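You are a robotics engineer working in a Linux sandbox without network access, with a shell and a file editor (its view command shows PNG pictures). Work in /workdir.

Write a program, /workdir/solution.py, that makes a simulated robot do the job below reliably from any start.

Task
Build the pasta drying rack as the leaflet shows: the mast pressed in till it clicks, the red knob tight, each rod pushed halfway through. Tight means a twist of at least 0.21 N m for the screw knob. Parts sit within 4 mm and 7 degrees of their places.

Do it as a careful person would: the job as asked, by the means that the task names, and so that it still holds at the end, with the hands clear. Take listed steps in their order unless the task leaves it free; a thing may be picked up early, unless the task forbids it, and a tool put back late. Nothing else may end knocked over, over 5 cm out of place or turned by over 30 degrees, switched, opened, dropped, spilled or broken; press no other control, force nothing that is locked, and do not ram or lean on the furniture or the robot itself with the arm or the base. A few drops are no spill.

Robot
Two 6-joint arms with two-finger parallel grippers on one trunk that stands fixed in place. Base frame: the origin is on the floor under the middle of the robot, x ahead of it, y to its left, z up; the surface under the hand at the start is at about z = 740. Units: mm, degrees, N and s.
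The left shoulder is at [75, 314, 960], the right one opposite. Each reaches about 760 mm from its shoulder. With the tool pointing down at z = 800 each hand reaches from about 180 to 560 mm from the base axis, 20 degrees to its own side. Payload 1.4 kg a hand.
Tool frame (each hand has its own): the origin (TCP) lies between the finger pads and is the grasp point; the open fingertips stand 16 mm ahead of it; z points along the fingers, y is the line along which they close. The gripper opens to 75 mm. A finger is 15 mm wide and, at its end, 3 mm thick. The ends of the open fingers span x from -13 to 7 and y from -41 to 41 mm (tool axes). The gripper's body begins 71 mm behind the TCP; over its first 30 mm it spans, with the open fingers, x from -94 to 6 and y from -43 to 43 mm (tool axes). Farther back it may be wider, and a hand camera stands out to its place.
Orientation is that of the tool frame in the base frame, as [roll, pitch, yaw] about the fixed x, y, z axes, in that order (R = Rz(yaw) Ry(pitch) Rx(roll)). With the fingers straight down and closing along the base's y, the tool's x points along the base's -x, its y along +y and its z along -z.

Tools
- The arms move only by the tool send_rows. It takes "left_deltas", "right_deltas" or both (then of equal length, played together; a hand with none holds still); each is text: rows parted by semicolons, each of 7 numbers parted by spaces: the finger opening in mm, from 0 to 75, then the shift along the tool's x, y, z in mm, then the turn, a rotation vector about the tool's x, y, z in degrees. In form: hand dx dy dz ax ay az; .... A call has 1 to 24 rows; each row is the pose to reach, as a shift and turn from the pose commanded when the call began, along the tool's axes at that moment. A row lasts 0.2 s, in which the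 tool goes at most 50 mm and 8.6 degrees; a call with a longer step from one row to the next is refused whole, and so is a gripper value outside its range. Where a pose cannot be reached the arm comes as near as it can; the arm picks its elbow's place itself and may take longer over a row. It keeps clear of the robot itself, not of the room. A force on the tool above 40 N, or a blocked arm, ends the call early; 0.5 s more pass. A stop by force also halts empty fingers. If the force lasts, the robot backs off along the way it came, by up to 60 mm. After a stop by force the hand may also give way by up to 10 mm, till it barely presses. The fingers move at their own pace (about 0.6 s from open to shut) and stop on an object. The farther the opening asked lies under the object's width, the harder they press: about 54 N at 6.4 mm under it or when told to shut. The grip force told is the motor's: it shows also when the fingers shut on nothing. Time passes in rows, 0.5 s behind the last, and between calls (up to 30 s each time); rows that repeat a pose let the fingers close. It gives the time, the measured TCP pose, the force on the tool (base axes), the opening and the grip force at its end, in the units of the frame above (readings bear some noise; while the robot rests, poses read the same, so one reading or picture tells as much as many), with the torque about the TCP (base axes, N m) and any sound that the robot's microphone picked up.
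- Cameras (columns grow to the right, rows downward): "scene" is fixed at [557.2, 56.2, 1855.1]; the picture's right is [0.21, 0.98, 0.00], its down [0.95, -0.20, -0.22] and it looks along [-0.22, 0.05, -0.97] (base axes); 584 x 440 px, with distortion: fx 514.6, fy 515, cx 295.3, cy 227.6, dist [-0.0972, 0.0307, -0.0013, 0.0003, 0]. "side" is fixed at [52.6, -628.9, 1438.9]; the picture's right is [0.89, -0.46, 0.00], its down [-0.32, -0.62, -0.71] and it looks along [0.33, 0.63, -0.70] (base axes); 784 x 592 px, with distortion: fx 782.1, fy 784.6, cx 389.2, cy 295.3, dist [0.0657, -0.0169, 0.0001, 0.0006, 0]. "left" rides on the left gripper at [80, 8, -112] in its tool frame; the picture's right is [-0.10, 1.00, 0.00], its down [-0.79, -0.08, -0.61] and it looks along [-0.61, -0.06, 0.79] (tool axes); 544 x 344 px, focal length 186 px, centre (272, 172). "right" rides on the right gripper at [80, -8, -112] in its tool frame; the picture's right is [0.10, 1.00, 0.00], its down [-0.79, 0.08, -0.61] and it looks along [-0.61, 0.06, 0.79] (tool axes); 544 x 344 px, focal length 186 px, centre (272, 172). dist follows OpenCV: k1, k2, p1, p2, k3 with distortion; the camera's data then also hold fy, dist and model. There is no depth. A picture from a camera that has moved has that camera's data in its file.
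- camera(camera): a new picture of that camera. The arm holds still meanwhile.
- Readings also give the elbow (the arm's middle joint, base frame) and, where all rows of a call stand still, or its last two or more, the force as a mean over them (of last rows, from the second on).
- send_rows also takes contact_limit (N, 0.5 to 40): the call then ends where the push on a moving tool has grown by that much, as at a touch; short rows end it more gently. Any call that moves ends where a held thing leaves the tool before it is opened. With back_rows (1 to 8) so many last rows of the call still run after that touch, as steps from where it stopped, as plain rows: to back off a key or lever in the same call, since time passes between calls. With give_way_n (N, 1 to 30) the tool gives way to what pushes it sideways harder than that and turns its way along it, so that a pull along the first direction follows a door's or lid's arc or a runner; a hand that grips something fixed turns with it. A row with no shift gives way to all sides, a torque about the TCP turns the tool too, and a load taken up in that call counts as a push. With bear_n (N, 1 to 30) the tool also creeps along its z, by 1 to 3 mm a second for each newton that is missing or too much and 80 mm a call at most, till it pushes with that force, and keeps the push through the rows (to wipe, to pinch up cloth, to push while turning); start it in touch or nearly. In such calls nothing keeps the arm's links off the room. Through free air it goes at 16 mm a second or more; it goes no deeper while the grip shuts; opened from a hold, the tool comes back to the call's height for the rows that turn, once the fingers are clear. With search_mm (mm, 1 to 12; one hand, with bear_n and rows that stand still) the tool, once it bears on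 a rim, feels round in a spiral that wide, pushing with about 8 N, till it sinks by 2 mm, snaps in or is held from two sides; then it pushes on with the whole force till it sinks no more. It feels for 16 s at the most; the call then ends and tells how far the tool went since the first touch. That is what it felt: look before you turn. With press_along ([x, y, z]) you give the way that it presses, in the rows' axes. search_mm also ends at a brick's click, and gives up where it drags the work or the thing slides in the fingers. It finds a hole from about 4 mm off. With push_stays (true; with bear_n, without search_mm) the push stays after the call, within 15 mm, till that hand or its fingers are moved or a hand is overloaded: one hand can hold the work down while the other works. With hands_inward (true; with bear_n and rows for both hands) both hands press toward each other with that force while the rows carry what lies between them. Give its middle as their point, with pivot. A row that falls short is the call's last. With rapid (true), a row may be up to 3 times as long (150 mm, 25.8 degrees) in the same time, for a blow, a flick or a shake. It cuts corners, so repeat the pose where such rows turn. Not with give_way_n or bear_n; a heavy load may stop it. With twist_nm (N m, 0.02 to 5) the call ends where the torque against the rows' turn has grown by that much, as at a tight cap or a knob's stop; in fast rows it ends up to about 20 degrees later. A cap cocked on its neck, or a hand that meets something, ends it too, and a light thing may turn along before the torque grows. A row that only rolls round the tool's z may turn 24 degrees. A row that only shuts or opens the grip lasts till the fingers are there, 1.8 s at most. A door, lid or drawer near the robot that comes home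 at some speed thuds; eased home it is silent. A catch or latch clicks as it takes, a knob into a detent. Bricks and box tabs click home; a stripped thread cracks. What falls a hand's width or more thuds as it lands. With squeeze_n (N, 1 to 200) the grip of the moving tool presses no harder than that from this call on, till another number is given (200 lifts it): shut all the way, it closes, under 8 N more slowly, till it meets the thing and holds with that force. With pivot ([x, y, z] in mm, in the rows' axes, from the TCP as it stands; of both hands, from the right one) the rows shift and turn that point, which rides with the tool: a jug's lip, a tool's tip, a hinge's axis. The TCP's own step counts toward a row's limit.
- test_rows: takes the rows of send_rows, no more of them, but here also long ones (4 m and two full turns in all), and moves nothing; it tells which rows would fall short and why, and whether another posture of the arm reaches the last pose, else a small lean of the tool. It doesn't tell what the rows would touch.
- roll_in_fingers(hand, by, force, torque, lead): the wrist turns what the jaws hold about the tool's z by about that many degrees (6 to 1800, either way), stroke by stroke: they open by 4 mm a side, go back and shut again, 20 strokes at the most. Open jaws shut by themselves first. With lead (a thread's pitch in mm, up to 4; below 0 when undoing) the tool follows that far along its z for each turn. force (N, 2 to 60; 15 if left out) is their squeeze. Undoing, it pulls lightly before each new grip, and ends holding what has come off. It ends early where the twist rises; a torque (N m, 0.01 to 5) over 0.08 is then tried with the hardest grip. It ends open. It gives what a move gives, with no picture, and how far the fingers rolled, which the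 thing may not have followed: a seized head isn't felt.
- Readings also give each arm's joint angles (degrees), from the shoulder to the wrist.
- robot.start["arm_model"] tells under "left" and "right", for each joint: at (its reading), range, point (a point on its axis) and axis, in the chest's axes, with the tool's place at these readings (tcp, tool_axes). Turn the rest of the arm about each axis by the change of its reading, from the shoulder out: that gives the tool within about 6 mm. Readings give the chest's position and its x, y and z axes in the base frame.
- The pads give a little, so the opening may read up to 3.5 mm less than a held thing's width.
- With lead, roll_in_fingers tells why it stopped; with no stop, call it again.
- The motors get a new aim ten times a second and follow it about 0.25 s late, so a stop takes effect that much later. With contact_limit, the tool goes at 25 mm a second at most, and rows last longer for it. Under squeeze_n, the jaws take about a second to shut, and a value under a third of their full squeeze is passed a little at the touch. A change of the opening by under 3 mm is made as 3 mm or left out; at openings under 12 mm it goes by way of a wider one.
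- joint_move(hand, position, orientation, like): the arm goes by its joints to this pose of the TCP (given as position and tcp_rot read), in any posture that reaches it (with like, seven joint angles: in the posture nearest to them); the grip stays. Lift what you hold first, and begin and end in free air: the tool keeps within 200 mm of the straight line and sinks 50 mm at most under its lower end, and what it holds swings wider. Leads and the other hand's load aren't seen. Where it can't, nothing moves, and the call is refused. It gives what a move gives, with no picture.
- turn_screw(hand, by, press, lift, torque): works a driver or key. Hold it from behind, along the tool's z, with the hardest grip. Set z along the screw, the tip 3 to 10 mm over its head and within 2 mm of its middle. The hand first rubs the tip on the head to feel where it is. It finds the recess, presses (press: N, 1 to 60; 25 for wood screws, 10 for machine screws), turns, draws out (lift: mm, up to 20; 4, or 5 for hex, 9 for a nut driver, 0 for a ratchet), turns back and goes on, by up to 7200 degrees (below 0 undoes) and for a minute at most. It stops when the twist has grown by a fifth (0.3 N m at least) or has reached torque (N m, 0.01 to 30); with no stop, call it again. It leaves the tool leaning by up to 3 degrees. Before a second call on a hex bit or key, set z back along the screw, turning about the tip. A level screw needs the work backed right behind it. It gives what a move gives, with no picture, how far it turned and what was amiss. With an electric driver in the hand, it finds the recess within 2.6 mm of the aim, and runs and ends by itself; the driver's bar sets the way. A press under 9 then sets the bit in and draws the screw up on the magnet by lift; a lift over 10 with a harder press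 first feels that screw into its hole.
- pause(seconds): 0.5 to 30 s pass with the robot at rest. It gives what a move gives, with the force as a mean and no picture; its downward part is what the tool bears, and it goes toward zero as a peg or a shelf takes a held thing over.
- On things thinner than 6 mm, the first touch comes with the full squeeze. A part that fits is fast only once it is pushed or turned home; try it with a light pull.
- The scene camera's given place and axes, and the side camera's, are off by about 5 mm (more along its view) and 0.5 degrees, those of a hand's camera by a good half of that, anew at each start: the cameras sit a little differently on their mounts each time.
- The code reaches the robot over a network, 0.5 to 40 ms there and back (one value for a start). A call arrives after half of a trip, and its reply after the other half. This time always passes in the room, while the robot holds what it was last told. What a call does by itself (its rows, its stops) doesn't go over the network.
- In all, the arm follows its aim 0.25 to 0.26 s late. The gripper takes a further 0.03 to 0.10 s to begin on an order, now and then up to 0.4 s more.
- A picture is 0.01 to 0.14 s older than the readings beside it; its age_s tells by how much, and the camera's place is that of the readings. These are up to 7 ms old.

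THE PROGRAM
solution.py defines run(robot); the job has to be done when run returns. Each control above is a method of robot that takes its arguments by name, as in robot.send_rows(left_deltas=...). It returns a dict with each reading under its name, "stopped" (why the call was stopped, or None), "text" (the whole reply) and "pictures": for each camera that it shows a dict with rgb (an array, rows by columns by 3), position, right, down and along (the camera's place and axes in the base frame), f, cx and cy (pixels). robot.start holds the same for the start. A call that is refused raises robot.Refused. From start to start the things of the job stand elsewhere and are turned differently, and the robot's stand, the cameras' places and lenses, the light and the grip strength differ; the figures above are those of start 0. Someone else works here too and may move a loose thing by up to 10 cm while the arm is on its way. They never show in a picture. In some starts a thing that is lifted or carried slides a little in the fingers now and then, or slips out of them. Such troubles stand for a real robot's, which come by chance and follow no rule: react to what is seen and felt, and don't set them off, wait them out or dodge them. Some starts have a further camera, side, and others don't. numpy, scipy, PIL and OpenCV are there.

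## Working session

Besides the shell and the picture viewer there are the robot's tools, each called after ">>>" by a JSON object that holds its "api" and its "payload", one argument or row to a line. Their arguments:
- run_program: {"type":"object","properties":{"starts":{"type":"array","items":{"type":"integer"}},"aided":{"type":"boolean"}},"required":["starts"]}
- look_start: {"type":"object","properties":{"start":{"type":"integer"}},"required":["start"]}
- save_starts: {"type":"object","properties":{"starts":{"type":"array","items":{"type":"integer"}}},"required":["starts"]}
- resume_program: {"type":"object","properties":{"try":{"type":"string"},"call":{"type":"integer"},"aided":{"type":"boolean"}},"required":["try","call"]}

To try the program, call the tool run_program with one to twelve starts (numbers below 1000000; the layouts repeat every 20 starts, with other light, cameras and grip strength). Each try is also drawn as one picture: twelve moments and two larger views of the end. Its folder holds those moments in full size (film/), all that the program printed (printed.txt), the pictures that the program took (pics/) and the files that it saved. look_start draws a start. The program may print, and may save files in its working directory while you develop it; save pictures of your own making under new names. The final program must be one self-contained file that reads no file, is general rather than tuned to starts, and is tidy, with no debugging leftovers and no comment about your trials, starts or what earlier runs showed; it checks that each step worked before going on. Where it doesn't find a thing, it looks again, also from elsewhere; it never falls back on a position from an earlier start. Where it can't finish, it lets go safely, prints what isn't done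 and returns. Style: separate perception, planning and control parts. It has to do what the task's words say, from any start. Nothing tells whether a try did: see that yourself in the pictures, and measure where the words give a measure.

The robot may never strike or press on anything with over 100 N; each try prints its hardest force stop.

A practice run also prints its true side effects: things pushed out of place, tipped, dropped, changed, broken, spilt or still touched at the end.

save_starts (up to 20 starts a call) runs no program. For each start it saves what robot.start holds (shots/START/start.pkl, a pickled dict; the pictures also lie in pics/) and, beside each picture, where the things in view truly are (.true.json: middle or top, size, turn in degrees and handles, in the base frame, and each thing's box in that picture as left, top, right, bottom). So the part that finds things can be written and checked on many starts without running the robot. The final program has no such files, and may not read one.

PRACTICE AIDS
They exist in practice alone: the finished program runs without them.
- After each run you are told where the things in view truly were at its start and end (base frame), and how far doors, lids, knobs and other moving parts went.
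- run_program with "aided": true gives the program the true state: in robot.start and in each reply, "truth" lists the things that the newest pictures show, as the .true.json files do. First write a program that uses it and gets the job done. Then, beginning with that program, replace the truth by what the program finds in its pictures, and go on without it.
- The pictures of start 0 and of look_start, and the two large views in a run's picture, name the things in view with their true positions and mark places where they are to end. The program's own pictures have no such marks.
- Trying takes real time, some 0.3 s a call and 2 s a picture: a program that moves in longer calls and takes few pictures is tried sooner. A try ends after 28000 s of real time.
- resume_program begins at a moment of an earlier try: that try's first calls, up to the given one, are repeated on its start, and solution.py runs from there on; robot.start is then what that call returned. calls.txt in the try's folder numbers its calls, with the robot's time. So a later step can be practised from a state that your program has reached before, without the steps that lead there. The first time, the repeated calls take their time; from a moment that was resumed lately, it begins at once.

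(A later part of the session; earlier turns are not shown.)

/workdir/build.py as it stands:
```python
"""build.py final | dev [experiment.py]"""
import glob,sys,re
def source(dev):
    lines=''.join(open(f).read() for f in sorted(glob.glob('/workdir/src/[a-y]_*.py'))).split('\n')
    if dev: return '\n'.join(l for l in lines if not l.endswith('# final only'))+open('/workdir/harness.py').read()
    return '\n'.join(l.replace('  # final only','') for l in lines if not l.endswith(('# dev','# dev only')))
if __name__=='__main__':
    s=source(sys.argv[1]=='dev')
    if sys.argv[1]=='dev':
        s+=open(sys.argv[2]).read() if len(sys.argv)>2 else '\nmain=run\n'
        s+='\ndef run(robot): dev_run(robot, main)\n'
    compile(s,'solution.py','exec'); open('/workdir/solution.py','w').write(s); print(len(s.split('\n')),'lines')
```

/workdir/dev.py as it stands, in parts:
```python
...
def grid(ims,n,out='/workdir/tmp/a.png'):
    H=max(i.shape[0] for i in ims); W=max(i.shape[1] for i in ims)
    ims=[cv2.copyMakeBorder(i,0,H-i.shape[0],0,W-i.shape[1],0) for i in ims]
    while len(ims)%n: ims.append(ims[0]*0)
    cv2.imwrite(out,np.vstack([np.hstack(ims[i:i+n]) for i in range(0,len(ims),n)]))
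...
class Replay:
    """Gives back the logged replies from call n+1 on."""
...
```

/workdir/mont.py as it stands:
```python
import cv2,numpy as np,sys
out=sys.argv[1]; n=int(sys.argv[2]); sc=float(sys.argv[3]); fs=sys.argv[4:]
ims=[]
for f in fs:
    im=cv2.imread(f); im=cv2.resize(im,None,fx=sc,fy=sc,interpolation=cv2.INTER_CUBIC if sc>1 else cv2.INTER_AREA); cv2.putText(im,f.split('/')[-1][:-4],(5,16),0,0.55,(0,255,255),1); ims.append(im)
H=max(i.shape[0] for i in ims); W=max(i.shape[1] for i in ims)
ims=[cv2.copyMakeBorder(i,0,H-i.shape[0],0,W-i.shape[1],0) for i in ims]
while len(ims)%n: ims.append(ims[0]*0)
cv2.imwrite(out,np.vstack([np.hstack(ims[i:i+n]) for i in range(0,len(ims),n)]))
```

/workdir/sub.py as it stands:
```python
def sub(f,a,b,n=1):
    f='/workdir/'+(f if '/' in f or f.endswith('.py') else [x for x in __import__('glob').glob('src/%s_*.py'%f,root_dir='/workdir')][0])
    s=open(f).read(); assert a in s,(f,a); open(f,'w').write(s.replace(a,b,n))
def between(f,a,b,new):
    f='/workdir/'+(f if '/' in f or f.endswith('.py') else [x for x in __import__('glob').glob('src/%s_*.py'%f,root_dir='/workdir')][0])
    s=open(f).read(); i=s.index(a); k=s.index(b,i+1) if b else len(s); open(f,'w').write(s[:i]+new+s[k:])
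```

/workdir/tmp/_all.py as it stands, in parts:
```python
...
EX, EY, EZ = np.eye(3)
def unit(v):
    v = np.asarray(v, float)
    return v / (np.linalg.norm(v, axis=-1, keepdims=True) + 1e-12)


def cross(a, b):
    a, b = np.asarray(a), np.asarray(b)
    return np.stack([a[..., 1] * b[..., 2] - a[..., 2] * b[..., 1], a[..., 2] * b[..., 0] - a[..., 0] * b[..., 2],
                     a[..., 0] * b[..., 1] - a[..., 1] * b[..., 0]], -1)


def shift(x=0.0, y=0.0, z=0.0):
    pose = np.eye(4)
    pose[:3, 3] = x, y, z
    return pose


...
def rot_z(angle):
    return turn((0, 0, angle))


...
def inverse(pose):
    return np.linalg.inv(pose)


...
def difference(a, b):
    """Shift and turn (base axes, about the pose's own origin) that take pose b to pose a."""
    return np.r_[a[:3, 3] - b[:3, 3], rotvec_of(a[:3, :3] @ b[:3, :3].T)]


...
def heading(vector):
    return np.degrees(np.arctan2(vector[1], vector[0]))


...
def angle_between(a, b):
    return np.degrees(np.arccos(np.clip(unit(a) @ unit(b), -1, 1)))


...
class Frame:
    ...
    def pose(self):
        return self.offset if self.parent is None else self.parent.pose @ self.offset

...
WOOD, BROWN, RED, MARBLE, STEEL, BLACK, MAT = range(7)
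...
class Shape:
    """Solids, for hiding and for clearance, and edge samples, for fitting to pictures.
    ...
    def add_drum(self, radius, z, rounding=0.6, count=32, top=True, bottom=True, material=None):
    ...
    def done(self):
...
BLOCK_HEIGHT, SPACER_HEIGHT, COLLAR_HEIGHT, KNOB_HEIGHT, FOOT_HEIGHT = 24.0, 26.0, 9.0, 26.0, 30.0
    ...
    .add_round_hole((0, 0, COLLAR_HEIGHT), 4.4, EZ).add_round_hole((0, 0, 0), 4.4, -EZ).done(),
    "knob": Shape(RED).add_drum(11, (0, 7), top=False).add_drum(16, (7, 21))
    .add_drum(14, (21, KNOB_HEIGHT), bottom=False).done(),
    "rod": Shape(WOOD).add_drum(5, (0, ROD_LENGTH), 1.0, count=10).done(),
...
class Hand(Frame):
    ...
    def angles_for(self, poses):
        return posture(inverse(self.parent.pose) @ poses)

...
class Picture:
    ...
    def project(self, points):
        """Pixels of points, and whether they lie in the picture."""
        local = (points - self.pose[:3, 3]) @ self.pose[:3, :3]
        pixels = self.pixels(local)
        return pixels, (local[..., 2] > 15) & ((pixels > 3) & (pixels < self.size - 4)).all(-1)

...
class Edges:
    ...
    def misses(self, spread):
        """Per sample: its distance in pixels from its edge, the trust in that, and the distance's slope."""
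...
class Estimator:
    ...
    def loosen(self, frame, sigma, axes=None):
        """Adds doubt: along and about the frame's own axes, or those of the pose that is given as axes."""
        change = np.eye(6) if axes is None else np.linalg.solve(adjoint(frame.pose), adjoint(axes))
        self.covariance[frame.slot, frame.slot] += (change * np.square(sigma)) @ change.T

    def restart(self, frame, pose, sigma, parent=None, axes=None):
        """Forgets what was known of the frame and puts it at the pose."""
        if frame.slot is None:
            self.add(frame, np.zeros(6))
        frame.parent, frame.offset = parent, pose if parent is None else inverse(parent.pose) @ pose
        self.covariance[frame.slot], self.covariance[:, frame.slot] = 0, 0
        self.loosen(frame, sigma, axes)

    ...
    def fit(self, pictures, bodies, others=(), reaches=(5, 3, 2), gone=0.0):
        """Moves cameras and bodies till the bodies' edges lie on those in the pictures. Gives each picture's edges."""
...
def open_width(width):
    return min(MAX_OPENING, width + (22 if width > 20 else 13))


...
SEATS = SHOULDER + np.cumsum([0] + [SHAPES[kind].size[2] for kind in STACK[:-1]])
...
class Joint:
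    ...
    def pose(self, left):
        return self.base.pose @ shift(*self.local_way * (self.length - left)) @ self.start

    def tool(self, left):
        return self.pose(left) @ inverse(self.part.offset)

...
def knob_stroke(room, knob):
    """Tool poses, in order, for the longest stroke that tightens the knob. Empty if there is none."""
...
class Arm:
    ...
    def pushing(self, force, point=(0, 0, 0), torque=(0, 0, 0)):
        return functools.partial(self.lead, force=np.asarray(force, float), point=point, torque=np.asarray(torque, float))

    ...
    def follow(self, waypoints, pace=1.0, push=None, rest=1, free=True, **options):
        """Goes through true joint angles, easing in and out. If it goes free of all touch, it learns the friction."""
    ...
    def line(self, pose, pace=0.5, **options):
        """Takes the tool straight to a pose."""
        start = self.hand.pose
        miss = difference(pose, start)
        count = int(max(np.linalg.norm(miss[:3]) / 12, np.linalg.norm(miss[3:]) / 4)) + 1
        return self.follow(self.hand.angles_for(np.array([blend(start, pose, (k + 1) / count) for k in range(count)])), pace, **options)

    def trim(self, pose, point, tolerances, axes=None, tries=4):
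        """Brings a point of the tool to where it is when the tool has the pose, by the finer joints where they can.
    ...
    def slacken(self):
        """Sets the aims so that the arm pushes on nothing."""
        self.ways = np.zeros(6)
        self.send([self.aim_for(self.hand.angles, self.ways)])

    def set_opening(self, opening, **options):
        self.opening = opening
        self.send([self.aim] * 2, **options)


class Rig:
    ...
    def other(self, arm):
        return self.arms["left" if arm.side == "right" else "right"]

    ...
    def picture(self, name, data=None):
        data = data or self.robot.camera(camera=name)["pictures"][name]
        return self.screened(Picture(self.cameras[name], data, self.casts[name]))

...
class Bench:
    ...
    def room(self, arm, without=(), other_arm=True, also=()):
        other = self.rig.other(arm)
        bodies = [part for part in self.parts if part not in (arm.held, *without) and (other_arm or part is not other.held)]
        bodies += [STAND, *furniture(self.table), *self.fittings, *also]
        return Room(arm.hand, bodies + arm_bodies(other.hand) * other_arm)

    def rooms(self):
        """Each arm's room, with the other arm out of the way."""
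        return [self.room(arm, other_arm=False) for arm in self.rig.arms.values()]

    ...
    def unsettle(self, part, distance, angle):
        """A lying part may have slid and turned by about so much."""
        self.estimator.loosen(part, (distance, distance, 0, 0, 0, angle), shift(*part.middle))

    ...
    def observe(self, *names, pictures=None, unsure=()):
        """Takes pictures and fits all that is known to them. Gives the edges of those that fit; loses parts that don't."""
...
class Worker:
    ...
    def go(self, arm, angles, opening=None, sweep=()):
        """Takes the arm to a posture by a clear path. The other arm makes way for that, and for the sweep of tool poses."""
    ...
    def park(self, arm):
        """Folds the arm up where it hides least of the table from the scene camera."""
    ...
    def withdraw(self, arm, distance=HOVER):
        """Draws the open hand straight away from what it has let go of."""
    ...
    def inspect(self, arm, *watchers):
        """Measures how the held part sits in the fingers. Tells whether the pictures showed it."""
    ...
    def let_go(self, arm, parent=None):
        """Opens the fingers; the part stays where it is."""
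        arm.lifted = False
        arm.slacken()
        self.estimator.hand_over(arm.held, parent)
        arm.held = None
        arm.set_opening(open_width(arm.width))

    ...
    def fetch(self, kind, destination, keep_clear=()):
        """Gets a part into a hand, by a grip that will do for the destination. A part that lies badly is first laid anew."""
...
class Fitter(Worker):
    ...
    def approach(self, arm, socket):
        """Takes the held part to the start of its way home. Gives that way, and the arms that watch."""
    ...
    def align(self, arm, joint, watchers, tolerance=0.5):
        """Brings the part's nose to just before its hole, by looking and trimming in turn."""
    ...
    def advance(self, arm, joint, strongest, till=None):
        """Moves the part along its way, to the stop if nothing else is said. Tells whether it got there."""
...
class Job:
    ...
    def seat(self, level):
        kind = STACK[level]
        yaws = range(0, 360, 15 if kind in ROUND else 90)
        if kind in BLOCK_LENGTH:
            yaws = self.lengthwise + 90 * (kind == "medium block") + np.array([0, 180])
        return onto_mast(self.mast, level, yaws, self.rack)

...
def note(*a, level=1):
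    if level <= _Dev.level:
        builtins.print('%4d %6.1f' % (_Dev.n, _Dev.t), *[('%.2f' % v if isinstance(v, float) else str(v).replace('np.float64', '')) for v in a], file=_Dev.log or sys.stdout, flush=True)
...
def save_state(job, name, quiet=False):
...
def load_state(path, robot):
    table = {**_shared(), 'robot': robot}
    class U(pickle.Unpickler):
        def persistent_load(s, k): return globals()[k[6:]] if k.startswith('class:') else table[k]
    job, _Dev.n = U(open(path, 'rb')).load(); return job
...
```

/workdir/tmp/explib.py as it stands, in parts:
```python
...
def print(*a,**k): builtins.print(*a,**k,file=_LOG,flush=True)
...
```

```bash
cd /workdir; grep -v " pic " runs/014_start8/log.txt | cut -c1-170 | grep -v found | head -120
```

```text
  17   40.3 STATE survey call 17
  17   40.3 missing [] table [136.75 -586.00 831.00 623.00]
  17   40.3 take mast left -7.86 [-7.73 -0.00 104.73] [-0.42 0.03 -0.91]
  22   48.5 at grip [-0.01 -0.73 -0.46 0.09 -0.84 -0.32]
  23   49.6 grip width 27.40 28.00
  25   51.4   trials [8.56 8.55] 0.00
  25   51.4 in hand [0.10 -0.75 -2.91 0.22 0.79 -0.28] [0.72 39.00]
  25   51.4 approach mast left -3.48 stop 0.00 [432.15 27.74 855.66] [0.88 0.26 -0.39]
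  26   56.6 doubts [0.54 0.71 1.29]
  29   62.9   trials [20.27 52.30 20.35] 16.41
  29   62.9 in hand [-15.48 0.04 -2.65 -0.09 -0.91 0.01] [1.00 41.00 0.95 63.00]
  29   62.9   align True 50.98 [2.58 -0.35 0.00 0.09 -0.42 -0.05]
  33   67.3   trials [60.31 60.36 60.33] 0.02
  33   67.3 in hand [-0.17 -0.04 -0.37 0.23 -0.07 0.13] [1.00 41.00 0.97 76.00]
  33   67.3   align True 4.37 [-0.34 -0.85 0.00 0.42 -0.24 -0.46]
  39   71.3   trials [56.26 56.23 56.20] 0.00
  39   71.3 in hand [0.01 -0.08 0.06 0.23 -0.26 0.07] [1.00 41.00 0.92 76.00]
  39   71.3   align True 5.02 [1.15 -3.05 0.00 -0.56 -0.71 -0.13]
  45   75.5   trials [57.35 57.40 57.46] 0.01
  45   75.5 in hand [0.26 0.02 -0.16 -0.02 0.20 -0.05] [1.00 41.00 0.99 76.00]
  45   75.5   align True 3.37 [0.01 -0.05 0.00 -0.68 -0.48 0.77]
  46   78.0   push 0.0 N left 14.41 [-1.17 -0.80 0.00 -0.35 -0.05 -0.19] [0.32 0.86 0.13 -0.93 0.09 0.41]
  47   79.4   push 0.0 N left 9.17 [0.19 -0.74 0.00 -0.10 0.05 -0.09] [0.46 0.71 -0.82 -1.54 -1.71 0.41]
  48   80.9   push 8.0 N left -0.31 [-1.45 -0.81 -0.00 -0.11 0.36 -0.06] [0.21 1.85 1.87 3.99 2.33 0.35]
  49   82.9   push 14.0 N left -0.17 [0.03 -0.31 0.00 -0.12 -0.33 0.01] [0.47 4.90 3.23 6.86 6.05 0.39]
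  50   84.4 SOUND heard: snap ['stopped', 'text', 't', 'heard', 'pictures']
  50   84.4   push 18.0 N left -0.90 [-0.23 -0.10 -0.00 0.21 -0.15 0.05] [0.60 6.03 2.93 10.32 10.43 -0.21]
  55   88.5 released mast -0.33 [0.15 -0.21 0.00 0.06 0.13 0.34] [0.94 72.00 1.00 92.00]
  55   88.5 STATE mast call 55
  55   88.5 STATE placed call 55
  55   88.5 take short block left -5.45 [42.40 -0.01 18.34] [0.50 -0.58 -0.64]
  61  101.1 at grip [-0.74 0.72 -0.11 0.14 0.28 0.36]
  62  102.3 grip width 35.70 36.00
  64  104.1   trials [9.88 12.00] 1.30
  64  104.1 in hand [0.40 -0.11 0.07 -0.12 0.04 0.28] [0.95 22.00]
  64  104.1 approach short block left -1.66 stop 0.00 [425.57 71.46 938.56] [0.22 -0.73 -0.65]
  65  109.3 doubts [0.71 0.96 1.68]
  68  115.4   trials [-9.37 -4.63 43.11] 3.18
  68  115.4 in hand [1.17 -0.37 -1.94 0.56 0.07 0.47] [1.00 14.00 0.98 53.00]
  68  115.4   align True 45.51 [1.78 -0.65 0.00 -0.21 -0.36 -0.31]
  75  122.0   trials [56.84 58.70 57.97] 1.24
  75  122.0 in hand [-0.53 -0.02 0.82 -0.05 -0.02 0.02] [0.83 24.00 1.00 57.00]
  75  122.0   align True 3.58 [-0.65 0.34 0.00 -0.17 -0.01 -0.58]
  79  124.2   trials [57.61 57.93 58.23] 0.07
  79  124.2 in hand [-0.30 0.09 0.35 -0.12 -0.02 0.10] [0.87 23.00 1.00 58.00]
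  79  124.2   align True 2.77 [-0.41 0.05 0.00 0.19 -0.11 0.01]
  80  126.8   push 0.0 N left 117.89 [0.13 -0.13 0.00 0.11 -0.18 0.09] [0.23 -1.73 1.12 -1.70 -0.18 -0.01]
  81  128.3   push 0.0 N left 113.20 [0.15 0.14 0.00 -0.25 0.30 0.01] [0.21 -1.16 0.18 -0.76 1.05 0.37]
  82  130.3   push 0.0 N left 90.12 [0.40 -0.10 0.00 -0.42 0.26 -0.00] [-0.18 -0.78 0.42 -0.97 -0.29 0.20]
  83  132.3   push 0.0 N left 63.04 [-0.35 0.87 0.00 0.16 -0.25 -0.10] [-0.19 0.80 0.71 -1.37 -0.09 -0.58]
  84  134.2   push 0.0 N left 36.62 [-0.67 1.26 0.00 0.13 -0.16 -0.20] [0.20 0.83 0.75 -1.38 0.97 -0.72]
  85  136.2   push 0.0 N left 12.07 [-0.45 0.52 0.00 0.06 0.08 0.07] [0.52 1.08 0.66 -1.16 0.76 -0.43]
  86  137.8   push 0.0 N left -0.19 [-0.19 0.26 0.00 0.13 -0.01 0.07] [0.47 1.05 0.96 -1.57 0.53 0.65]
  91  141.4 released short block 0.01 [0.17 -0.22 0.00 -0.04 -0.01 -0.20] [1.00 26.00 0.89 74.00]
  91  141.4 STATE level0 call 91
  91  141.4 take spacer left -11.05 [-8.40 0.00 18.65] [0.76 0.05 -0.64]
  98  151.6 at grip [-1.23 -0.30 1.21 -0.84 1.06 -0.68]
  99  152.7 grip width 27.40 28.00
 101  154.5   trials [12.00 12.00 12.00 12.00] 0.00
 101  154.5 in hand [0.27 0.07 -1.07 -0.10 1.08 0.26] [1.00 24.00]
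 101  154.5 approach spacer left -8.96 stop 15.00 [435.83 39.08 963.48] [0.22 -0.73 -0.64]
 102  160.0 doubts [0.74 0.89 1.75]
 105  163.3   trials [21.15 0.73 20.53 5.87 4.23] 0.00
 105  163.3 in hand [0.44 0.34 -1.20 -0.97 -0.79 -0.42] [1.00 24.00 1.00 19.00]
 105  163.3   align True 48.13 [-3.48 4.16 0.00 0.72 -0.57 1.54]
 108  166.7   trials [23.47 21.12 23.48 15.23 23.92] 0.08
 108  166.7 in hand [0.16 0.01 -0.12 0.05 0.42 -0.12] [0.96 24.00 1.00 25.00]
 108  166.7   align True 1.70 [-0.01 0.50 0.00 -0.47 0.67 -0.09]
 109  170.0   push 0.0 N left 91.93 [0.13 -0.46 0.00 -0.18 0.13 -0.15] [-0.26 -1.64 0.94 -1.36 0.91 -0.74]
 110  171.3   push 0.0 N left 89.69 [-0.10 0.16 0.00 0.06 -0.12 0.00] [-0.14 -1.35 0.86 -1.13 -0.34 -0.63]
 111  173.3   push 0.0 N left 65.55 [0.31 0.24 0.00 0.17 -0.05 0.15] [-0.38 -1.30 0.73 -0.90 -0.48 -0.38]
 112  175.3   push 0.0 N left 41.74 [-0.43 0.68 0.00 0.18 -0.20 0.09] [-0.22 -0.13 0.62 -0.85 0.93 0.51]
 113  177.2   push 0.0 N left 18.20 [0.32 -0.37 0.00 0.19 -0.07 -0.13] [-0.37 1.17 0.83 -1.14 0.14 0.08]
 114  178.6   push 0.0 N left 14.62 [-0.62 0.68 0.00 0.23 -0.14 0.12] [-0.04 1.27 0.57 -0.83 0.33 -0.63]
 119  182.3 released spacer 0.15 [-0.09 0.17 0.00 0.05 -0.15 -0.45] [0.93 41.00 1.00 40.00]
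 119  182.3 STATE level1 call 119
 119  182.3 take medium block left -19.84 [-56.39 0.01 18.28] [0.74 0.19 -0.64]
 124  191.4 at grip [-0.73 1.14 0.10 -0.46 0.53 -0.17]
 125  192.6 grip width 35.70 36.00
 127  194.7   trials [12.00 11.00] 0.00
 127  194.7 in hand [0.75 0.39 0.62 -0.10 0.29 0.01] [1.00 24.00]
 127  194.7 approach medium block left -11.34 stop 0.00 [383.79 14.24 989.08] [0.73 0.22 -0.65]
 129  204.5 doubts [0.54 0.84 1.69]
 132  210.2   trials [48.86 48.86 48.86] 0.07
 132  210.2 in hand [-0.25 -0.18 0.45 -0.07 0.10 0.42] [1.00 23.00 1.00 58.00]
 132  210.2   align True 48.58 [-0.38 -2.42 0.00 -0.06 -0.21 -0.49]
 139  216.8   trials [43.47 45.15 45.31] 0.28
 139  216.8 in hand [-0.45 0.31 0.60 -0.20 0.08 0.09] [0.86 22.00 0.96 68.00]
 139  216.8   align True 5.61 [1.22 3.08 0.00 0.54 -0.79 0.57]
 145  220.8   trials [48.56 48.50 48.48] 0.00
 145  220.8 in hand [0.52 -0.07 -0.64 -0.13 -0.04 0.02] [0.96 23.00 0.99 69.00]
 145  220.8   align True 1.87 [-2.45 0.30 0.00 0.40 0.59 -0.27]
 151  224.6   trials [46.47 46.38 45.69] 0.00
 151  224.6 in hand [-0.43 -0.16 0.43 0.06 -0.08 0.09] [0.95 22.00 0.99 68.00]
 151  224.6   align True 5.87 [1.22 -2.90 0.00 -0.47 -0.57 -0.13]
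 153  227.7   push 0.0 N left 66.56 [0.43 0.64 0.00 0.18 -0.07 0.14] [0.38 -1.42 0.14 -0.76 0.41 -0.49]
 154  229.1   push 0.0 N left 61.59 [-0.11 0.50 0.00 0.18 0.12 0.00] [0.14 -1.55 1.01 -1.47 0.19 0.02]
 155  231.2   push 0.0 N left 35.72 [1.01 1.01 0.00 0.31 0.09 0.18] [-0.09 -1.75 1.30 -1.71 -0.77 -0.38]
 156  233.2   push 0.0 N left 8.47 [-0.47 0.16 0.00 0.07 0.05 -0.05] [-0.34 -1.43 0.49 -0.93 -0.45 -0.47]
 157  234.7   push 0.0 N left 0.42 [1.00 -0.01 -0.00 -0.03 -0.50 0.18] [-0.07 0.18 1.07 -1.23 -0.31 -0.43]
 162  238.4 released medium block 0.19 [0.45 -0.00 -0.00 0.11 -0.13 -0.07] [1.00 28.00 0.99 74.00]
 162  238.4 STATE level2 call 162
 162  238.4 fetch spacer None [None]
 162  238.4 Traceback (most recent call last):
  File "solution.py", line 2611, in dev_run
    try: main(_Robot(robot))
         ~~~~^^^^^^^^^^^^^^^
  File "solution.py", line 2621, in main
    j.stack_up(k); save_state(j,'level%d'%k)
    ~~~~~~~~~~^^^
  File "solution.py", line 2539, in stack_up
    arm = fitter.fetch(STACK[level], socket)
  File "solution.py", line 2347, in fetch
    raise Setback(f"the {kind} can't be gripped")
<run_path>.Setback: the spacer can't be gripped

 162  238.4 END cpu 30 real 385
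```

```bash
cd /workdir && grep -v " pic " runs/014_start0/log.txt | cut -c1-170 | grep -v "found\|push 0.0" | tail -42
```

```text
 187  296.6   align True 4.40 [-0.85 -1.04 0.00 -0.30 -0.05 -0.04]
 190  298.9   trials [33.60 12.82 33.57 14.57 15.01] 0.00
 190  298.9 in hand [0.04 0.01 0.07 -0.10 -0.15 0.04] [0.96 26.00 1.00 20.00]
 190  298.9   align True 4.09 [-0.37 -0.45 0.00 -0.33 -0.23 0.07]
 199  310.9 released spacer 0.07 [0.33 -0.11 0.00 0.02 0.09 -0.23] [0.93 41.00 0.79 33.00]
 199  310.9 STATE level3 call 199
 199  310.9 take long block left -7.80 [-26.93 -0.00 19.16] [0.44 -0.55 -0.71]
 204  320.4 at grip [0.21 -0.05 0.14 -0.10 0.28 0.09]
 205  322.1 grip width 35.40 36.00
 207  324.2   trials [32.81 32.64] 0.00
 207  324.2 poor 0 strays ['rod']
 207  324.2 in hand [-0.70 -0.05 1.12 0.10 -0.14 -0.07] [1.00 56.00]
 207  324.2 approach long block left -2.49 stop 0.00 [347.42 -5.09 1039.59] [0.01 -0.70 -0.71]
 210  334.8 doubts [0.36 0.39 0.42]
 213  340.3   trials [52.34 52.17 48.86] 0.00
 213  340.3 in hand [-0.02 0.00 -0.40 0.06 -0.15 -0.02] [0.95 56.00 0.82 39.00]
 213  340.3   align True 45.46 [0.40 4.35 0.00 0.52 -0.49 -0.37]
 218  344.9   trials [40.72 40.56 41.21] 0.11
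 218  344.9 in hand [-0.05 0.06 0.11 -0.23 0.44 0.16] [0.76 55.00 0.92 38.00]
 218  344.9   align True 2.12 [0.13 0.63 0.00 0.09 -0.79 -0.16]
 221  346.4   trials [40.21 40.41 40.47] 0.01
 221  346.4 in hand [-0.01 0.07 0.03 -0.12 0.03 0.03] [0.78 55.00 0.95 38.00]
 221  346.4   align True 2.03 [0.17 -0.03 0.00 -0.34 -0.83 -0.45]
 224  351.5   push 1.5 N left 8.56 [0.33 -0.54 0.00 0.43 0.04 0.01] [-0.30 0.97 0.37 -0.09 -1.11 -0.39]
 230  356.6 released long block 0.17 [0.21 -0.20 0.00 -0.05 -0.10 -0.13] [1.00 51.00 0.95 58.00]
 230  356.6 STATE level4 call 230
 230  356.6 take collar left -11.47 [-4.98 -4.99 16.79] [0.51 0.49 -0.71]
 238  368.8 at grip [-0.76 -0.36 0.67 -1.27 0.50 -0.44]
 239  370.4 grip width 38.20 40.00
 241  372.1   trials [12.44 9.86 10.96 10.73] 0.00
 241  372.1 in hand [-1.51 0.02 -0.19 -0.12 -0.96 0.12] [0.69 32.00]
 241  372.1 approach collar left -10.47 stop 0.00 [342.77 25.79 1061.11] [0.48 -0.49 -0.73]
 243  379.2 doubts [0.57 0.67 1.73]
 247  387.8   trials [45.73 2.81 45.76 9.58 12.64] 0.08
 247  387.8 in hand [-0.29 -0.05 0.78 -0.12 0.41 0.08] [0.72 32.00 1.00 38.00]
 247  387.8   align True 20.98 [-0.13 1.59 0.00 -0.46 0.22 0.39]
 251  391.3   trials [42.13 5.99 42.46 37.20 42.01] 0.04
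 251  391.3 in hand [-0.05 -0.02 0.17 0.00 -0.02 -0.01] [0.70 33.00 1.00 36.00]
 251  391.3   align True 2.00 [0.24 0.28 0.00 -0.19 0.05 -0.15]
 259  401.1 released collar 0.31 [0.20 0.02 -0.00 -0.01 -0.08 -0.03] [1.00 42.00 0.94 18.00]
 259  401.1 STATE level5 call 259
 261  410.7 END cpu 49 real 624
```

```bash
cd /workdir && cat > tmp/e10.py <<'E'
def main(robot):
    j=load_state('/workdir/runs/014_start0/state_level5.pkl',robot); f=j.fitter; b=j.bench
    socket=j.seat(6); arm=f.fetch('knob',socket)
    joint,watchers=f.approach(arm,socket); f.align(arm,joint,watchers)
    save_state((j,arm,joint,watchers),'aligned')
    note('adv',f.advance(arm,joint,3)); f.inspect(arm,*watchers); note('at',joint.left,joint.miss)
    save_state((j,arm,joint,watchers),'set')
    def twirl(angle,force):
        axis=joint.pose(joint.left); tool=joint.tool(joint.left); now=heading((inverse(tool)@arm.hand.pose)[:3,0]*0+ (inverse(axis)@joint.part.pose)[:3,0])
        tools=np.array([axis@rot_z(now+a)@inverse(axis)@tool for a in np.linspace(0,angle,10)[1:]])
        arm.follow(arm.hand.angles_for(tools),0.6,push=arm.pushing(-EZ*force,joint.tip),free=False)
        note('twirl',joint.left,joint.miss,arm.lag,f.rig.readings[arm.side+'_torque'])
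    twirl(-35,2); f.inspect(arm,*watchers); note('at',joint.left,joint.miss)
    twirl(-35,2); f.inspect(arm,*watchers); note('at',joint.left,joint.miss)
    f.let_go(arm,joint.base); f.withdraw(arm); f.estimator.loosen(joint.part,(1,1,2,3,3,0))
    b.observe('left','right'); note('at',joint.left,joint.miss)
    save_state((j,arm,joint,watchers),'on')
    for r in b.rooms():
        s=knob_stroke(r,joint.part); note(r.hand.side,len(s),s[0][:3,2] if len(s) else 0)
E
python3 build.py dev tmp/e10.py
```

```text
2636 lines
```

>>> {"api": "resume_program", "payload": {
  "try": "014_start0",
  "call": 259
}}

```text
start 0: the program ran to its end; ended at 459 s after 41 calls; force stops 0; side effects: none; picture: runs/015_start0/film.png
truly, at the start (base frame, mm): marble foot middle [339.0, 57.0, 755.0], turned -92.0 degrees; short cross block middle [257.0, 535.0, 752.0], turned -126.0 degrees; drying rod middle [365.0, -129.0, 757.0], turned -85.0 degrees; drying rod middle [368.0, -164.0, 757.0], turned -85.0 degrees; square spacer middle [593.0, 291.0, 753.0], turned -112.0 degrees; medium cross block middle [478.0, 370.0, 752.0], turned -177.0 degrees; drying rod middle [372.0, -200.0, 757.0], turned -85.0 degrees; drying rod middle [375.0, -236.0, 757.0], turned -85.0 degrees; square spacer middle [336.0, 441.0, 753.0], turned 122.0 degrees; long cross block middle [297.0, 297.0, 752.0], turned -51.0 degrees; drying rod middle [378.0, -272.0, 757.0], turned -85.0 degrees; drying rod middle [382.0, -308.0, 757.0], turned -85.0 degrees; round collar middle [601.0, 411.0, 744.0], turned 123.0 degrees; rack mast middle [364.0, 180.0, 754.0], turned -83.0 degrees; screw knob middle [505.0, -12.0, 753.0], turned 36.0 degrees; rod rest middle [373.0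, -218.0, 749.0], turned -85.0 degrees
truly, at the end (base frame, mm): marble foot middle [347.0, 28.0, 755.0], turned -90.0 degrees; short cross block middle [347.0, 27.0, 932.0], turned 90.0 degrees; drying rod middle [365.0, -129.0, 757.0], turned -85.0 degrees; drying rod middle [368.0, -164.0, 757.0], turned -85.0 degrees; square spacer middle [348.0, 27.0, 957.0], turned 90.0 degrees; medium cross block middle [348.0, 27.0, 982.0], turned -180.0 degrees; drying rod middle [372.0, -200.0, 757.0], turned -85.0 degrees; drying rod middle [375.0, -236.0, 757.0], turned -85.0 degrees; square spacer middle [348.0, 28.0, 1007.0], turned 90.0 degrees; long cross block middle [348.0, 28.0, 1032.0], turned -90.0 degrees; drying rod middle [378.0, -272.0, 757.0], turned -85.0 degrees; drying rod middle [382.0, -308.0, 757.0], turned -85.0 degrees; round collar middle [348.0, 27.0, 1049.0], turned 35.0 degrees; rack mast middle [347.0, 28.0, 910.0], turned -180.0 degrees; screw knob middle [347.0, 28.0, 1073.0], turned -49.0 degrees; rod rest middle [373.0, -218.0, 749.0], turned -85.0 degrees
```

```bash
cd /workdir; grep -v " pic " runs/015_start0/log.txt | cut -c1-190; ls runs/015_start0 runs/015_start0/fit; tail -3 runs/015_start0/calls.txt | cut -c1-200
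```

```text
 259    0.0 take knob right -6.32 [0.02 -7.06 23.14] [-0.03 0.71 -0.71]
 266  418.1 at grip [-0.17 1.29 0.57 -0.62 -0.26 -0.27]
 267  419.3 grip width 30.80 32.00
 269  421.1   trials [12.88 19.97 17.81 19.94] 5.99
 269  421.1 in hand [-3.80 0.85 6.52 -0.23 0.46 -0.09] [0.91 46.00]
 269  421.1 approach knob right -2.49 stop 0.00 [345.62 7.85 1078.51] [0.19 0.68 -0.71]
 270  425.8 doubts [0.56 0.69 1.26]
 273  430.3   trials [0.92 -10.01 28.85 -1.26 -25.74] 9.01
 273  430.3 in hand [3.88 -0.63 -7.96 0.01 -2.19 0.40] [0.60 48.00 0.98 42.00]
 273  430.3   align True 25.02 [-1.60 -7.79 0.00 2.34 0.13 -0.34]
 279  435.4   trials [20.83 -5.18 11.87 -1.82 -25.52] 0.00
 279  435.4 in hand [-0.11 0.32 0.25 -0.07 -0.48 -0.07] [0.62 48.00 0.83 41.00]
 279  435.4   align True 3.21 [-0.85 0.37 0.00 0.06 0.02 -0.44]
 282  437.5   trials [18.63 -6.30 4.07 1.19 -28.36] 0.00
 282  437.5 in hand [-0.39 -0.01 -0.20 0.24 -0.53 -0.37] [0.60 48.00 0.85 41.00]
 282  437.5   align True 4.08 [-0.43 0.35 0.00 0.53 -0.45 -0.68]
 282  437.5 STATE aligned call 282
 283  439.9   push 0.0 N left 14.13 [-1.47 1.49 0.00 0.27 -0.27 -0.03] [-0.40 1.13 0.45 -1.02 -1.08 -0.75]
 284  441.5   push 0.0 N left 11.61 [-0.61 0.93 0.00 0.68 -0.09 0.11] [-0.38 -0.91 0.94 -1.36 -0.50 -0.64]
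 285  443.0   push 1.5 N left 7.64 [-0.41 -0.16 0.00 0.35 -0.22 0.00] [-0.27 -0.36 1.03 -0.39 0.95 -0.58]
 286  444.5   push 1.5 N left 7.40 [-0.65 0.26 0.00 1.22 -0.53 -0.13] [-0.29 0.31 0.85 0.10 0.85 -0.83]
 287  446.1   push 3.0 N left 6.32 [-0.27 0.39 0.00 0.99 -0.58 -0.13] [-0.29 2.59 1.36 3.13 1.20 -0.76]
 287  446.1 adv False
 289  446.1   trials [6.72 -5.15 -10.60 5.82 -19.80] 0.00
 289  446.1 in hand [0.16 -0.10 -0.08 -0.22 -0.03 0.14] [0.67 48.00 0.62 39.00]
 289  446.1 at 7.78 [-0.49 0.56 0.00 1.27 -0.29 -0.13]
 289  446.1 STATE set call 289
 290  450.3 twirl 7.47 [1.03 -0.71 0.00 -0.30 -0.01 -34.66] [0.09 1.47 -0.05 2.29 1.08 1.06] [-0.05, -0.19, 0.08]
 292  450.3   trials [5.10 -13.00 -15.55 -29.19 -2.52] 0.00
 292  450.3 in hand [-0.33 -0.06 0.42 -0.10 -0.79 0.33] [0.67 48.00 0.55 40.00]
 292  450.3 at 7.61 [0.20 0.52 0.00 0.66 0.23 -34.68]
 293  454.4 twirl 7.45 [0.11 -0.09 0.00 -0.25 0.34 -69.76] [0.40 1.36 0.07 1.53 0.71 0.49] [0.06, 0.14, 0.06]
 295  454.4   trials [6.49 -3.94 7.45 -4.29 -3.66] 6.05
 295  454.4 in hand [0.02 -0.19 0.07 0.27 0.12 0.09] [0.65 49.00 0.47 43.00]
 295  454.4 at 7.56 [-0.10 -0.10 0.00 -0.42 0.43 -70.00]
 300  459.4 at 6.23 [0.13 0.09 0.00 -2.75 4.09 -70.13]
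 300  459.4 STATE on call 300
 300  459.4 left 27 [0.81 0.31 -0.50]
 300  459.4 right 25 [-0.25 0.78 -0.57]
 300  459.4 END cpu 11 real 104
runs/015_start0:
calls.txt
film
film.png
first.txt
fit
log.pkl
log.txt
pics
printed.txt
solution.py
st
state_aligned.pkl
state_on.pkl
state_set.pkl
traces.pkl

runs/015_start0/fit:
0263_right.jpg
0269_right.jpg
0272_right.jpg
0273_left.jpg
0278_right.jpg
0279_left.jpg
0281_right.jpg
0282_left.jpg
0288_right.jpg
0289_left.jpg
0291_right.jpg
0292_left.jpg
0294_right.jpg
0295_left.jpg
0299_left.jpg
0300_right.jpg
298 459.4 s send_rows
299 459.4 s camera
300 459.4 s camera
```

```bash
cd /workdir && python3 mont.py tmp/a.png 2 0.75 runs/015_start0/fit/{0281_right,0282_left,0299_left,0300_right}.jpg
```

```text
(no output)
```

View /workdir/tmp/a.png

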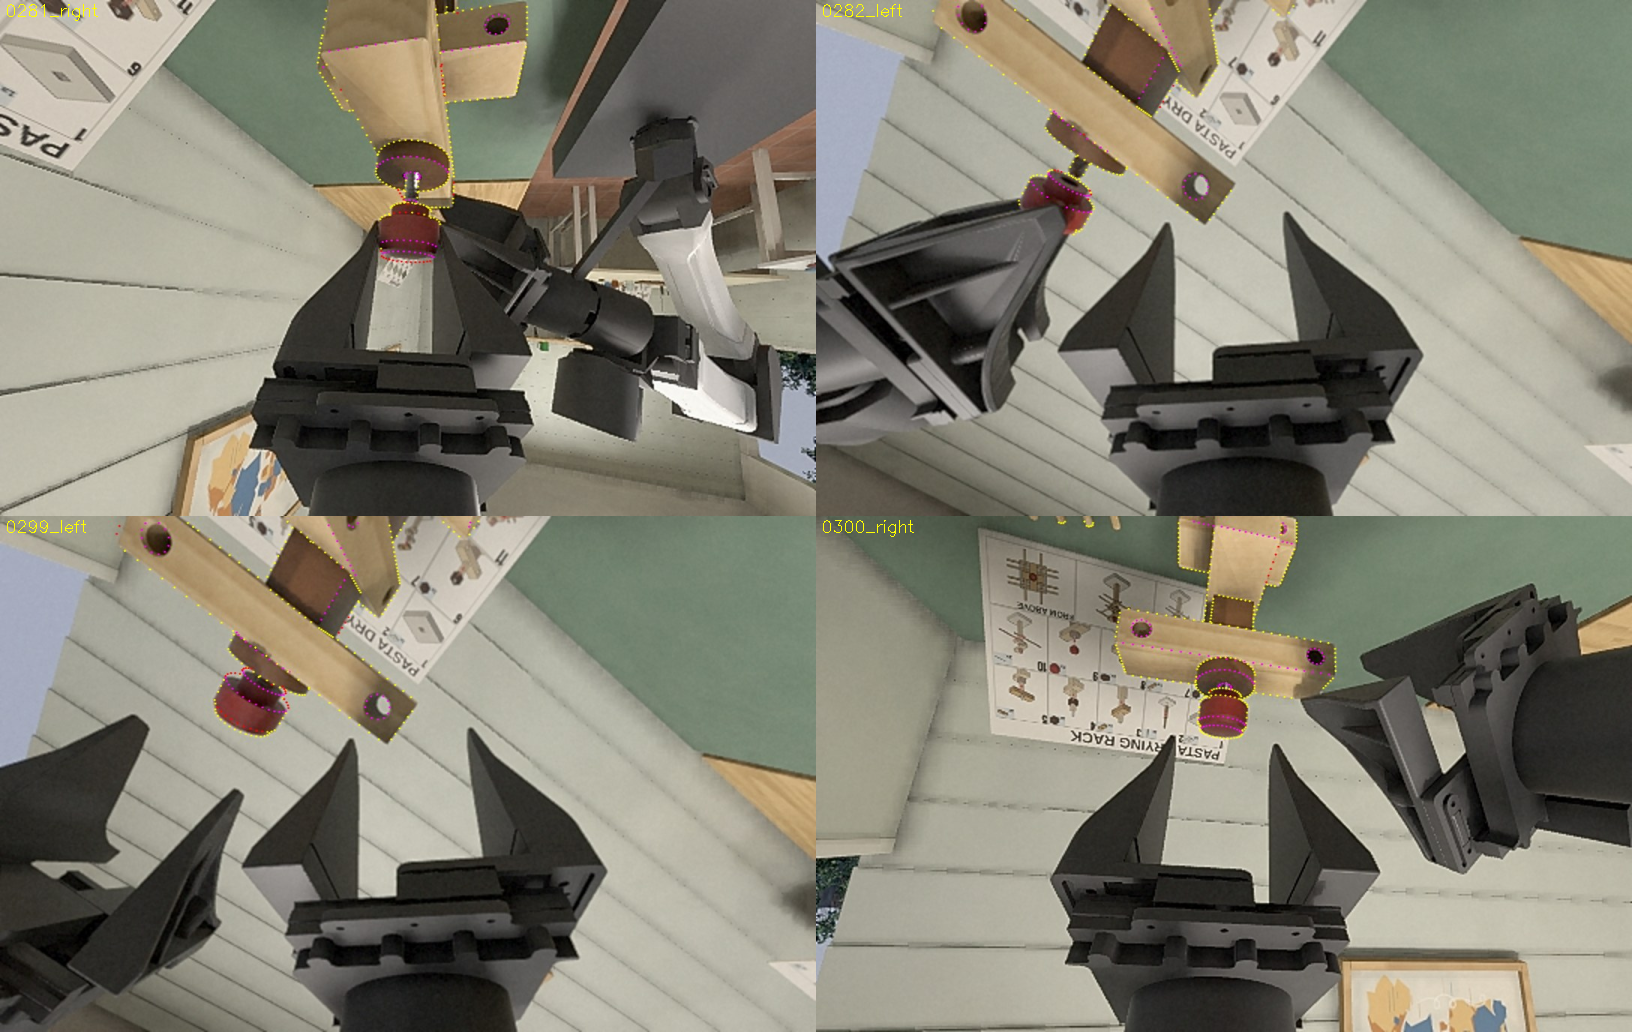

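```bash
cd /workdir && cat > tmp/kn.py <<'E'
from dev import *
run='015_start0'; rp=Replay(run); Dev.pics=False
j,arm,joint,watchers=load_state(f'runs/{run}/state_on.pkl',rp); f=j.fitter
ims=[]
for side,n in (('left',299),('right',300)):
    data=rp.log[n-rp.first][2]['pictures'][side]; p=f.rig.picture(side,data)
    # rectified side view: plane through the axis facing the camera
    base=j.mast.pose@shift(0,0,SEATS[6]); eye=p.pose[:3,3]; o=base[:3,3]; z=base[:3,2]; x=unit(cross(z,eye-o))
    u,v=np.meshgrid(np.arange(-25,25,0.08),np.arange(45,-15,-0.08)); pts=o+u[...,None]*x+v[...,None]*z
    px=p.project(pts)[0].astype(np.float32); im=cv2.remap(p.rgb,px,None,cv2.INTER_CUBIC); im=(255*(np.clip(im,0,255)/255)**0.6).astype(np.uint8)[:,:,::-1].copy()
    for k in range(-25,25,5): cv2.line(im,(int((k+25)/.08),0),(int((k+25)/.08),12),(0,255,255)); cv2.putText(im,str(k),(int((k+25)/.08)-8,26),0,.4,(0,255,255))
    for k in range(-15,45,5): cv2.line(im,(0,int((45-k)/.08)),(625,int((45-k)/.08)),(0,160,160)); cv2.putText(im,str(k),(2,int((45-k)/.08)-3),0,.4,(0,255,255))
    print(side,'elev',90-angle_between(eye-o-20*z,z),np.linalg.norm(eye-o)); ims.append(im)
grid(ims,2)
E
./py tmp/kn.py
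```

```text
left elev -19.278615940709386 168.79519023250316
right elev 24.48726674692483 197.64077319414068
```

View /workdir/tmp/a.png

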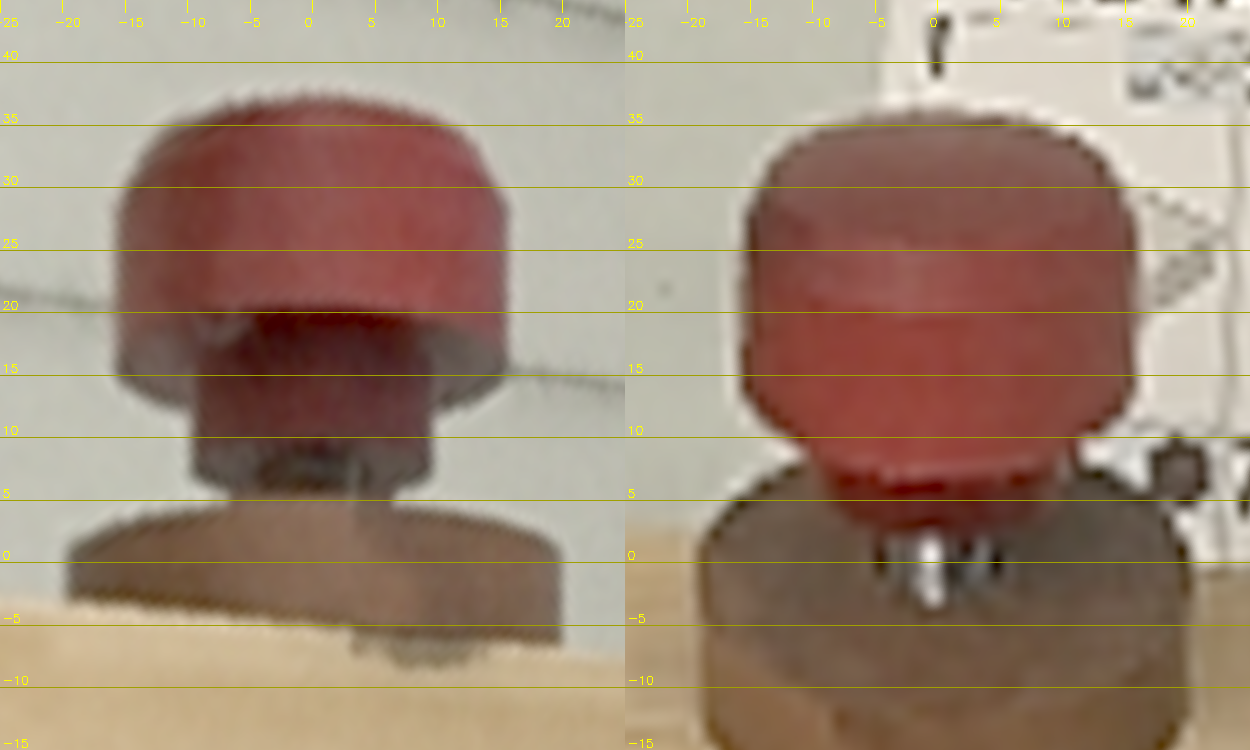

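```bash
cd /workdir && cat > tmp/kn2.py <<'E'
from dev import *
run='015_start0'; rp=Replay(run); Dev.pics=False; Dev.level=0
def score(hub,hh,r,ro,top=26):
    sh=Shape(RED).add_drum(hub,(0,hh),top=False).add_drum(r,(hh,21),top=False).add_drum(r,(18,top),ro,bottom=False).done()
    j,arm,joint,watchers=load_state(f'runs/{run}/state_on.pkl',rp); f=j.fitter; k=joint.part; k.shape=sh
    ps=[f.rig.picture(side,rp.log[n-rp.first][2]['pictures'][side]) for side,n in (('left',299),('right',300))]
    f.estimator.restart(k,joint.pose(7),(.5,.5,1,.5,.5,1),j.mast)
    found=f.estimator.fit(ps,f.bench.known,f.bench.known,(2,2)); tot=0;n=0
    for e in found:
        m=(e.owner==e.bodies.index(k))&e.outline; g,t=e.misses(1.0)[:2]; tot+=np.minimum(g[m]**2+(t[m]<.05),1).sum(); n+=m.sum()
    return np.sqrt(tot/n),joint.left
p=[9.6,8,15.8,4.5,26]
for it in range(2):
    for i,d in enumerate((.3,.5,.2,1,.4)):
        vs=[p[i]+d*k for k in(-2,-1,0,1,2)]; r=[score(*p[:i],v,*p[i+1:]) for v in vs]; b=int(np.argmin([x[0] for x in r])); p[i]=vs[b]; print(i,np.array(vs),np.array(r)[:,0],r[b][1])
print(p)
E
./py tmp/kn2.py
```

```text
0 [9.00 9.30 9.60 9.90 10.20] [0.56 0.53 0.50 0.51 0.55] 6.640037792090383
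1 [7.00 7.50 8.00 8.50 9.00] [0.60 0.55 0.50 0.52 0.54] 6.640037792090383
2 [15.40 15.60 15.80 16.00 16.20] [0.53 0.53 0.50 0.52 0.60] 6.640037792090383
3 [2.50 3.50 4.50 5.50 6.50] [0.65 0.56 0.50 0.47 0.48] 6.745327419487129
4 [25.20 25.60 26.00 26.40 26.80] [0.46 0.47 0.47 0.51 0.54] 6.962505854121861
0 [9.00 9.30 9.60 9.90 10.20] [0.57 0.50 0.46 0.46 0.47] 6.991339409282102
1 [7.00 7.50 8.00 8.50 9.00] [0.50 0.44 0.46 0.49 0.59] 7.205358925882422
2 [15.40 15.60 15.80 16.00 16.20] [0.50 0.46 0.44 0.48 0.54] 7.205358925882422
3 [3.50 4.50 5.50 6.50 7.50] [0.53 0.46 0.44 0.46 0.47] 7.205358925882422
4 [24.40 24.80 25.20 25.60 26.00] [0.47 0.46 0.44 0.45 0.50] 7.205358925882422
[9.9, 7.5, 15.8, 5.5, 25.2]
```

```bash
cd /workdir && python3 - <<'E'
from sub import *
sub('b','''Shape(RED).add_drum(11, (0, 7), top=False).add_drum(16, (7, 21))
    .add_drum(14, (21, KNOB_HEIGHT), bottom=False).done(),''','''Shape(RED).add_drum(9.8, (0, 7.8), top=False).add_drum(15.8, (7.8, 21), top=False)
    .add_drum(15.8, (18, KNOB_HEIGHT), 5.8, bottom=False).done(),''')
E
cat > tmp/e11.py <<'E'
def main(robot):
    j,arm,joint,watchers=load_state('/workdir/runs/015_start0/state_on.pkl',robot); f=j.fitter; b=j.bench; knob=joint.part
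    f.estimator.restart(knob,joint.pose(7),(.3,.3,1,.3,.3,1),j.mast); b.observe('left','right'); note('at',joint.left)
    a=f.rig.arms['right']; w=f.rig.other(a); f.park(w)
    tools=knob_stroke(b.room(a),knob); note(len(tools))
    f.go(a,a.hand.angles_for(shift(0,0,25)@tools[0]),open_width(32),tools[::4])
    b.observe(a.side); left0=joint.left
    for k in range(24):
        tools=np.array([shift(0,0,joint.left-left0)@t for t in knob_stroke(b.room(a),knob)]) if k==0 else tools
        T=shift(0,0,joint.left-left0)@tools
        if k: a.follow(a.hand.angles_for(T[::-1]))
        else: a.line(T[0])
        a.trim(T[0],(0,0,8),(1.2,1.2,1.2,2,2,2),tries=2); note('miss',difference(a.hand.pose,T[0]))
        a.set_opening(0,squeeze_n=20); note('width',a.hand.opening,f.rig.readings['right_grip_force'])
        stop=False
        try: a.follow(a.hand.angles_for(T[1:]),0.8,free=False,twist_nm=0.15)
        except Stopped as e: note('stop',e); stop=True
        note('stroke',k,difference(a.hand.pose,T[-1]),a.lag,f.rig.readings['right_torque'],f.rig.readings['right_contact_force'])
        a.slacken(); a.set_opening(open_width(32)-10)
        f.estimator.loosen(knob,(0,0,.6,0,0,0)); b.unsettle(j.foot,.5,1); b.observe(a.side); note('at',joint.left,heading(j.foot.pose[:3,0]))
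        save_state((j,a,joint,tools,left0),'stroke%d'%k)
        if stop and joint.left<1.5: break
E
python3 build.py dev tmp/e11.py
```

```text
2639 lines
```

>>> {"api": "resume_program", "payload": {
  "try": "015_start0",
  "call": 300
}}

```text
start 0: the program ran to its end; ended at 850 s after 174 calls; force stops 0; side effects: none; picture: runs/016_start0/film.png
truly, at the start (base frame, mm): marble foot middle [339.0, 57.0, 755.0], turned -92.0 degrees; short cross block middle [257.0, 535.0, 752.0], turned -126.0 degrees; drying rod middle [365.0, -129.0, 757.0], turned -85.0 degrees; drying rod middle [368.0, -164.0, 757.0], turned -85.0 degrees; square spacer middle [593.0, 291.0, 753.0], turned -112.0 degrees; medium cross block middle [478.0, 370.0, 752.0], turned -177.0 degrees; drying rod middle [372.0, -200.0, 757.0], turned -85.0 degrees; drying rod middle [375.0, -236.0, 757.0], turned -85.0 degrees; square spacer middle [336.0, 441.0, 753.0], turned 122.0 degrees; long cross block middle [297.0, 297.0, 752.0], turned -51.0 degrees; drying rod middle [378.0, -272.0, 757.0], turned -85.0 degrees; drying rod middle [382.0, -308.0, 757.0], turned -85.0 degrees; round collar middle [601.0, 411.0, 744.0], turned 123.0 degrees; rack mast middle [364.0, 180.0, 754.0], turned -83.0 degrees; screw knob middle [505.0, -12.0, 753.0], turned 36.0 degrees; rod rest middle [373.0, -218.0, 749.0], turned -85.0 degrees
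truly, at the end (base frame, mm): marble foot middle [347.0, 28.0, 755.0], turned -90.0 degrees; short cross block middle [347.0, 27.0, 932.0], turned 90.0 degrees; drying rod middle [365.0, -129.0, 757.0], turned -85.0 degrees; drying rod middle [368.0, -164.0, 757.0], turned -85.0 degrees; square spacer middle [347.0, 27.0, 957.0], turned 89.0 degrees; medium cross block middle [347.0, 27.0, 982.0], turned 179.0 degrees; drying rod middle [372.0, -200.0, 757.0], turned -85.0 degrees; drying rod middle [375.0, -236.0, 757.0], turned -85.0 degrees; square spacer middle [347.0, 27.0, 1007.0], turned 88.0 degrees; long cross block middle [347.0, 28.0, 1032.0], turned -93.0 degrees; drying rod middle [378.0, -272.0, 757.0], turned -85.0 degrees; drying rod middle [382.0, -308.0, 757.0], turned -85.0 degrees; round collar middle [347.0, 27.0, 1048.0], turned 81.0 degrees; rack mast middle [347.0, 28.0, 910.0], turned -180.0 degrees; screw knob middle [347.0, 28.0, 1066.0], turned -2.0 degrees; rod rest middle [373.0, -218.0, 749.0], turned -85.0 degrees
```

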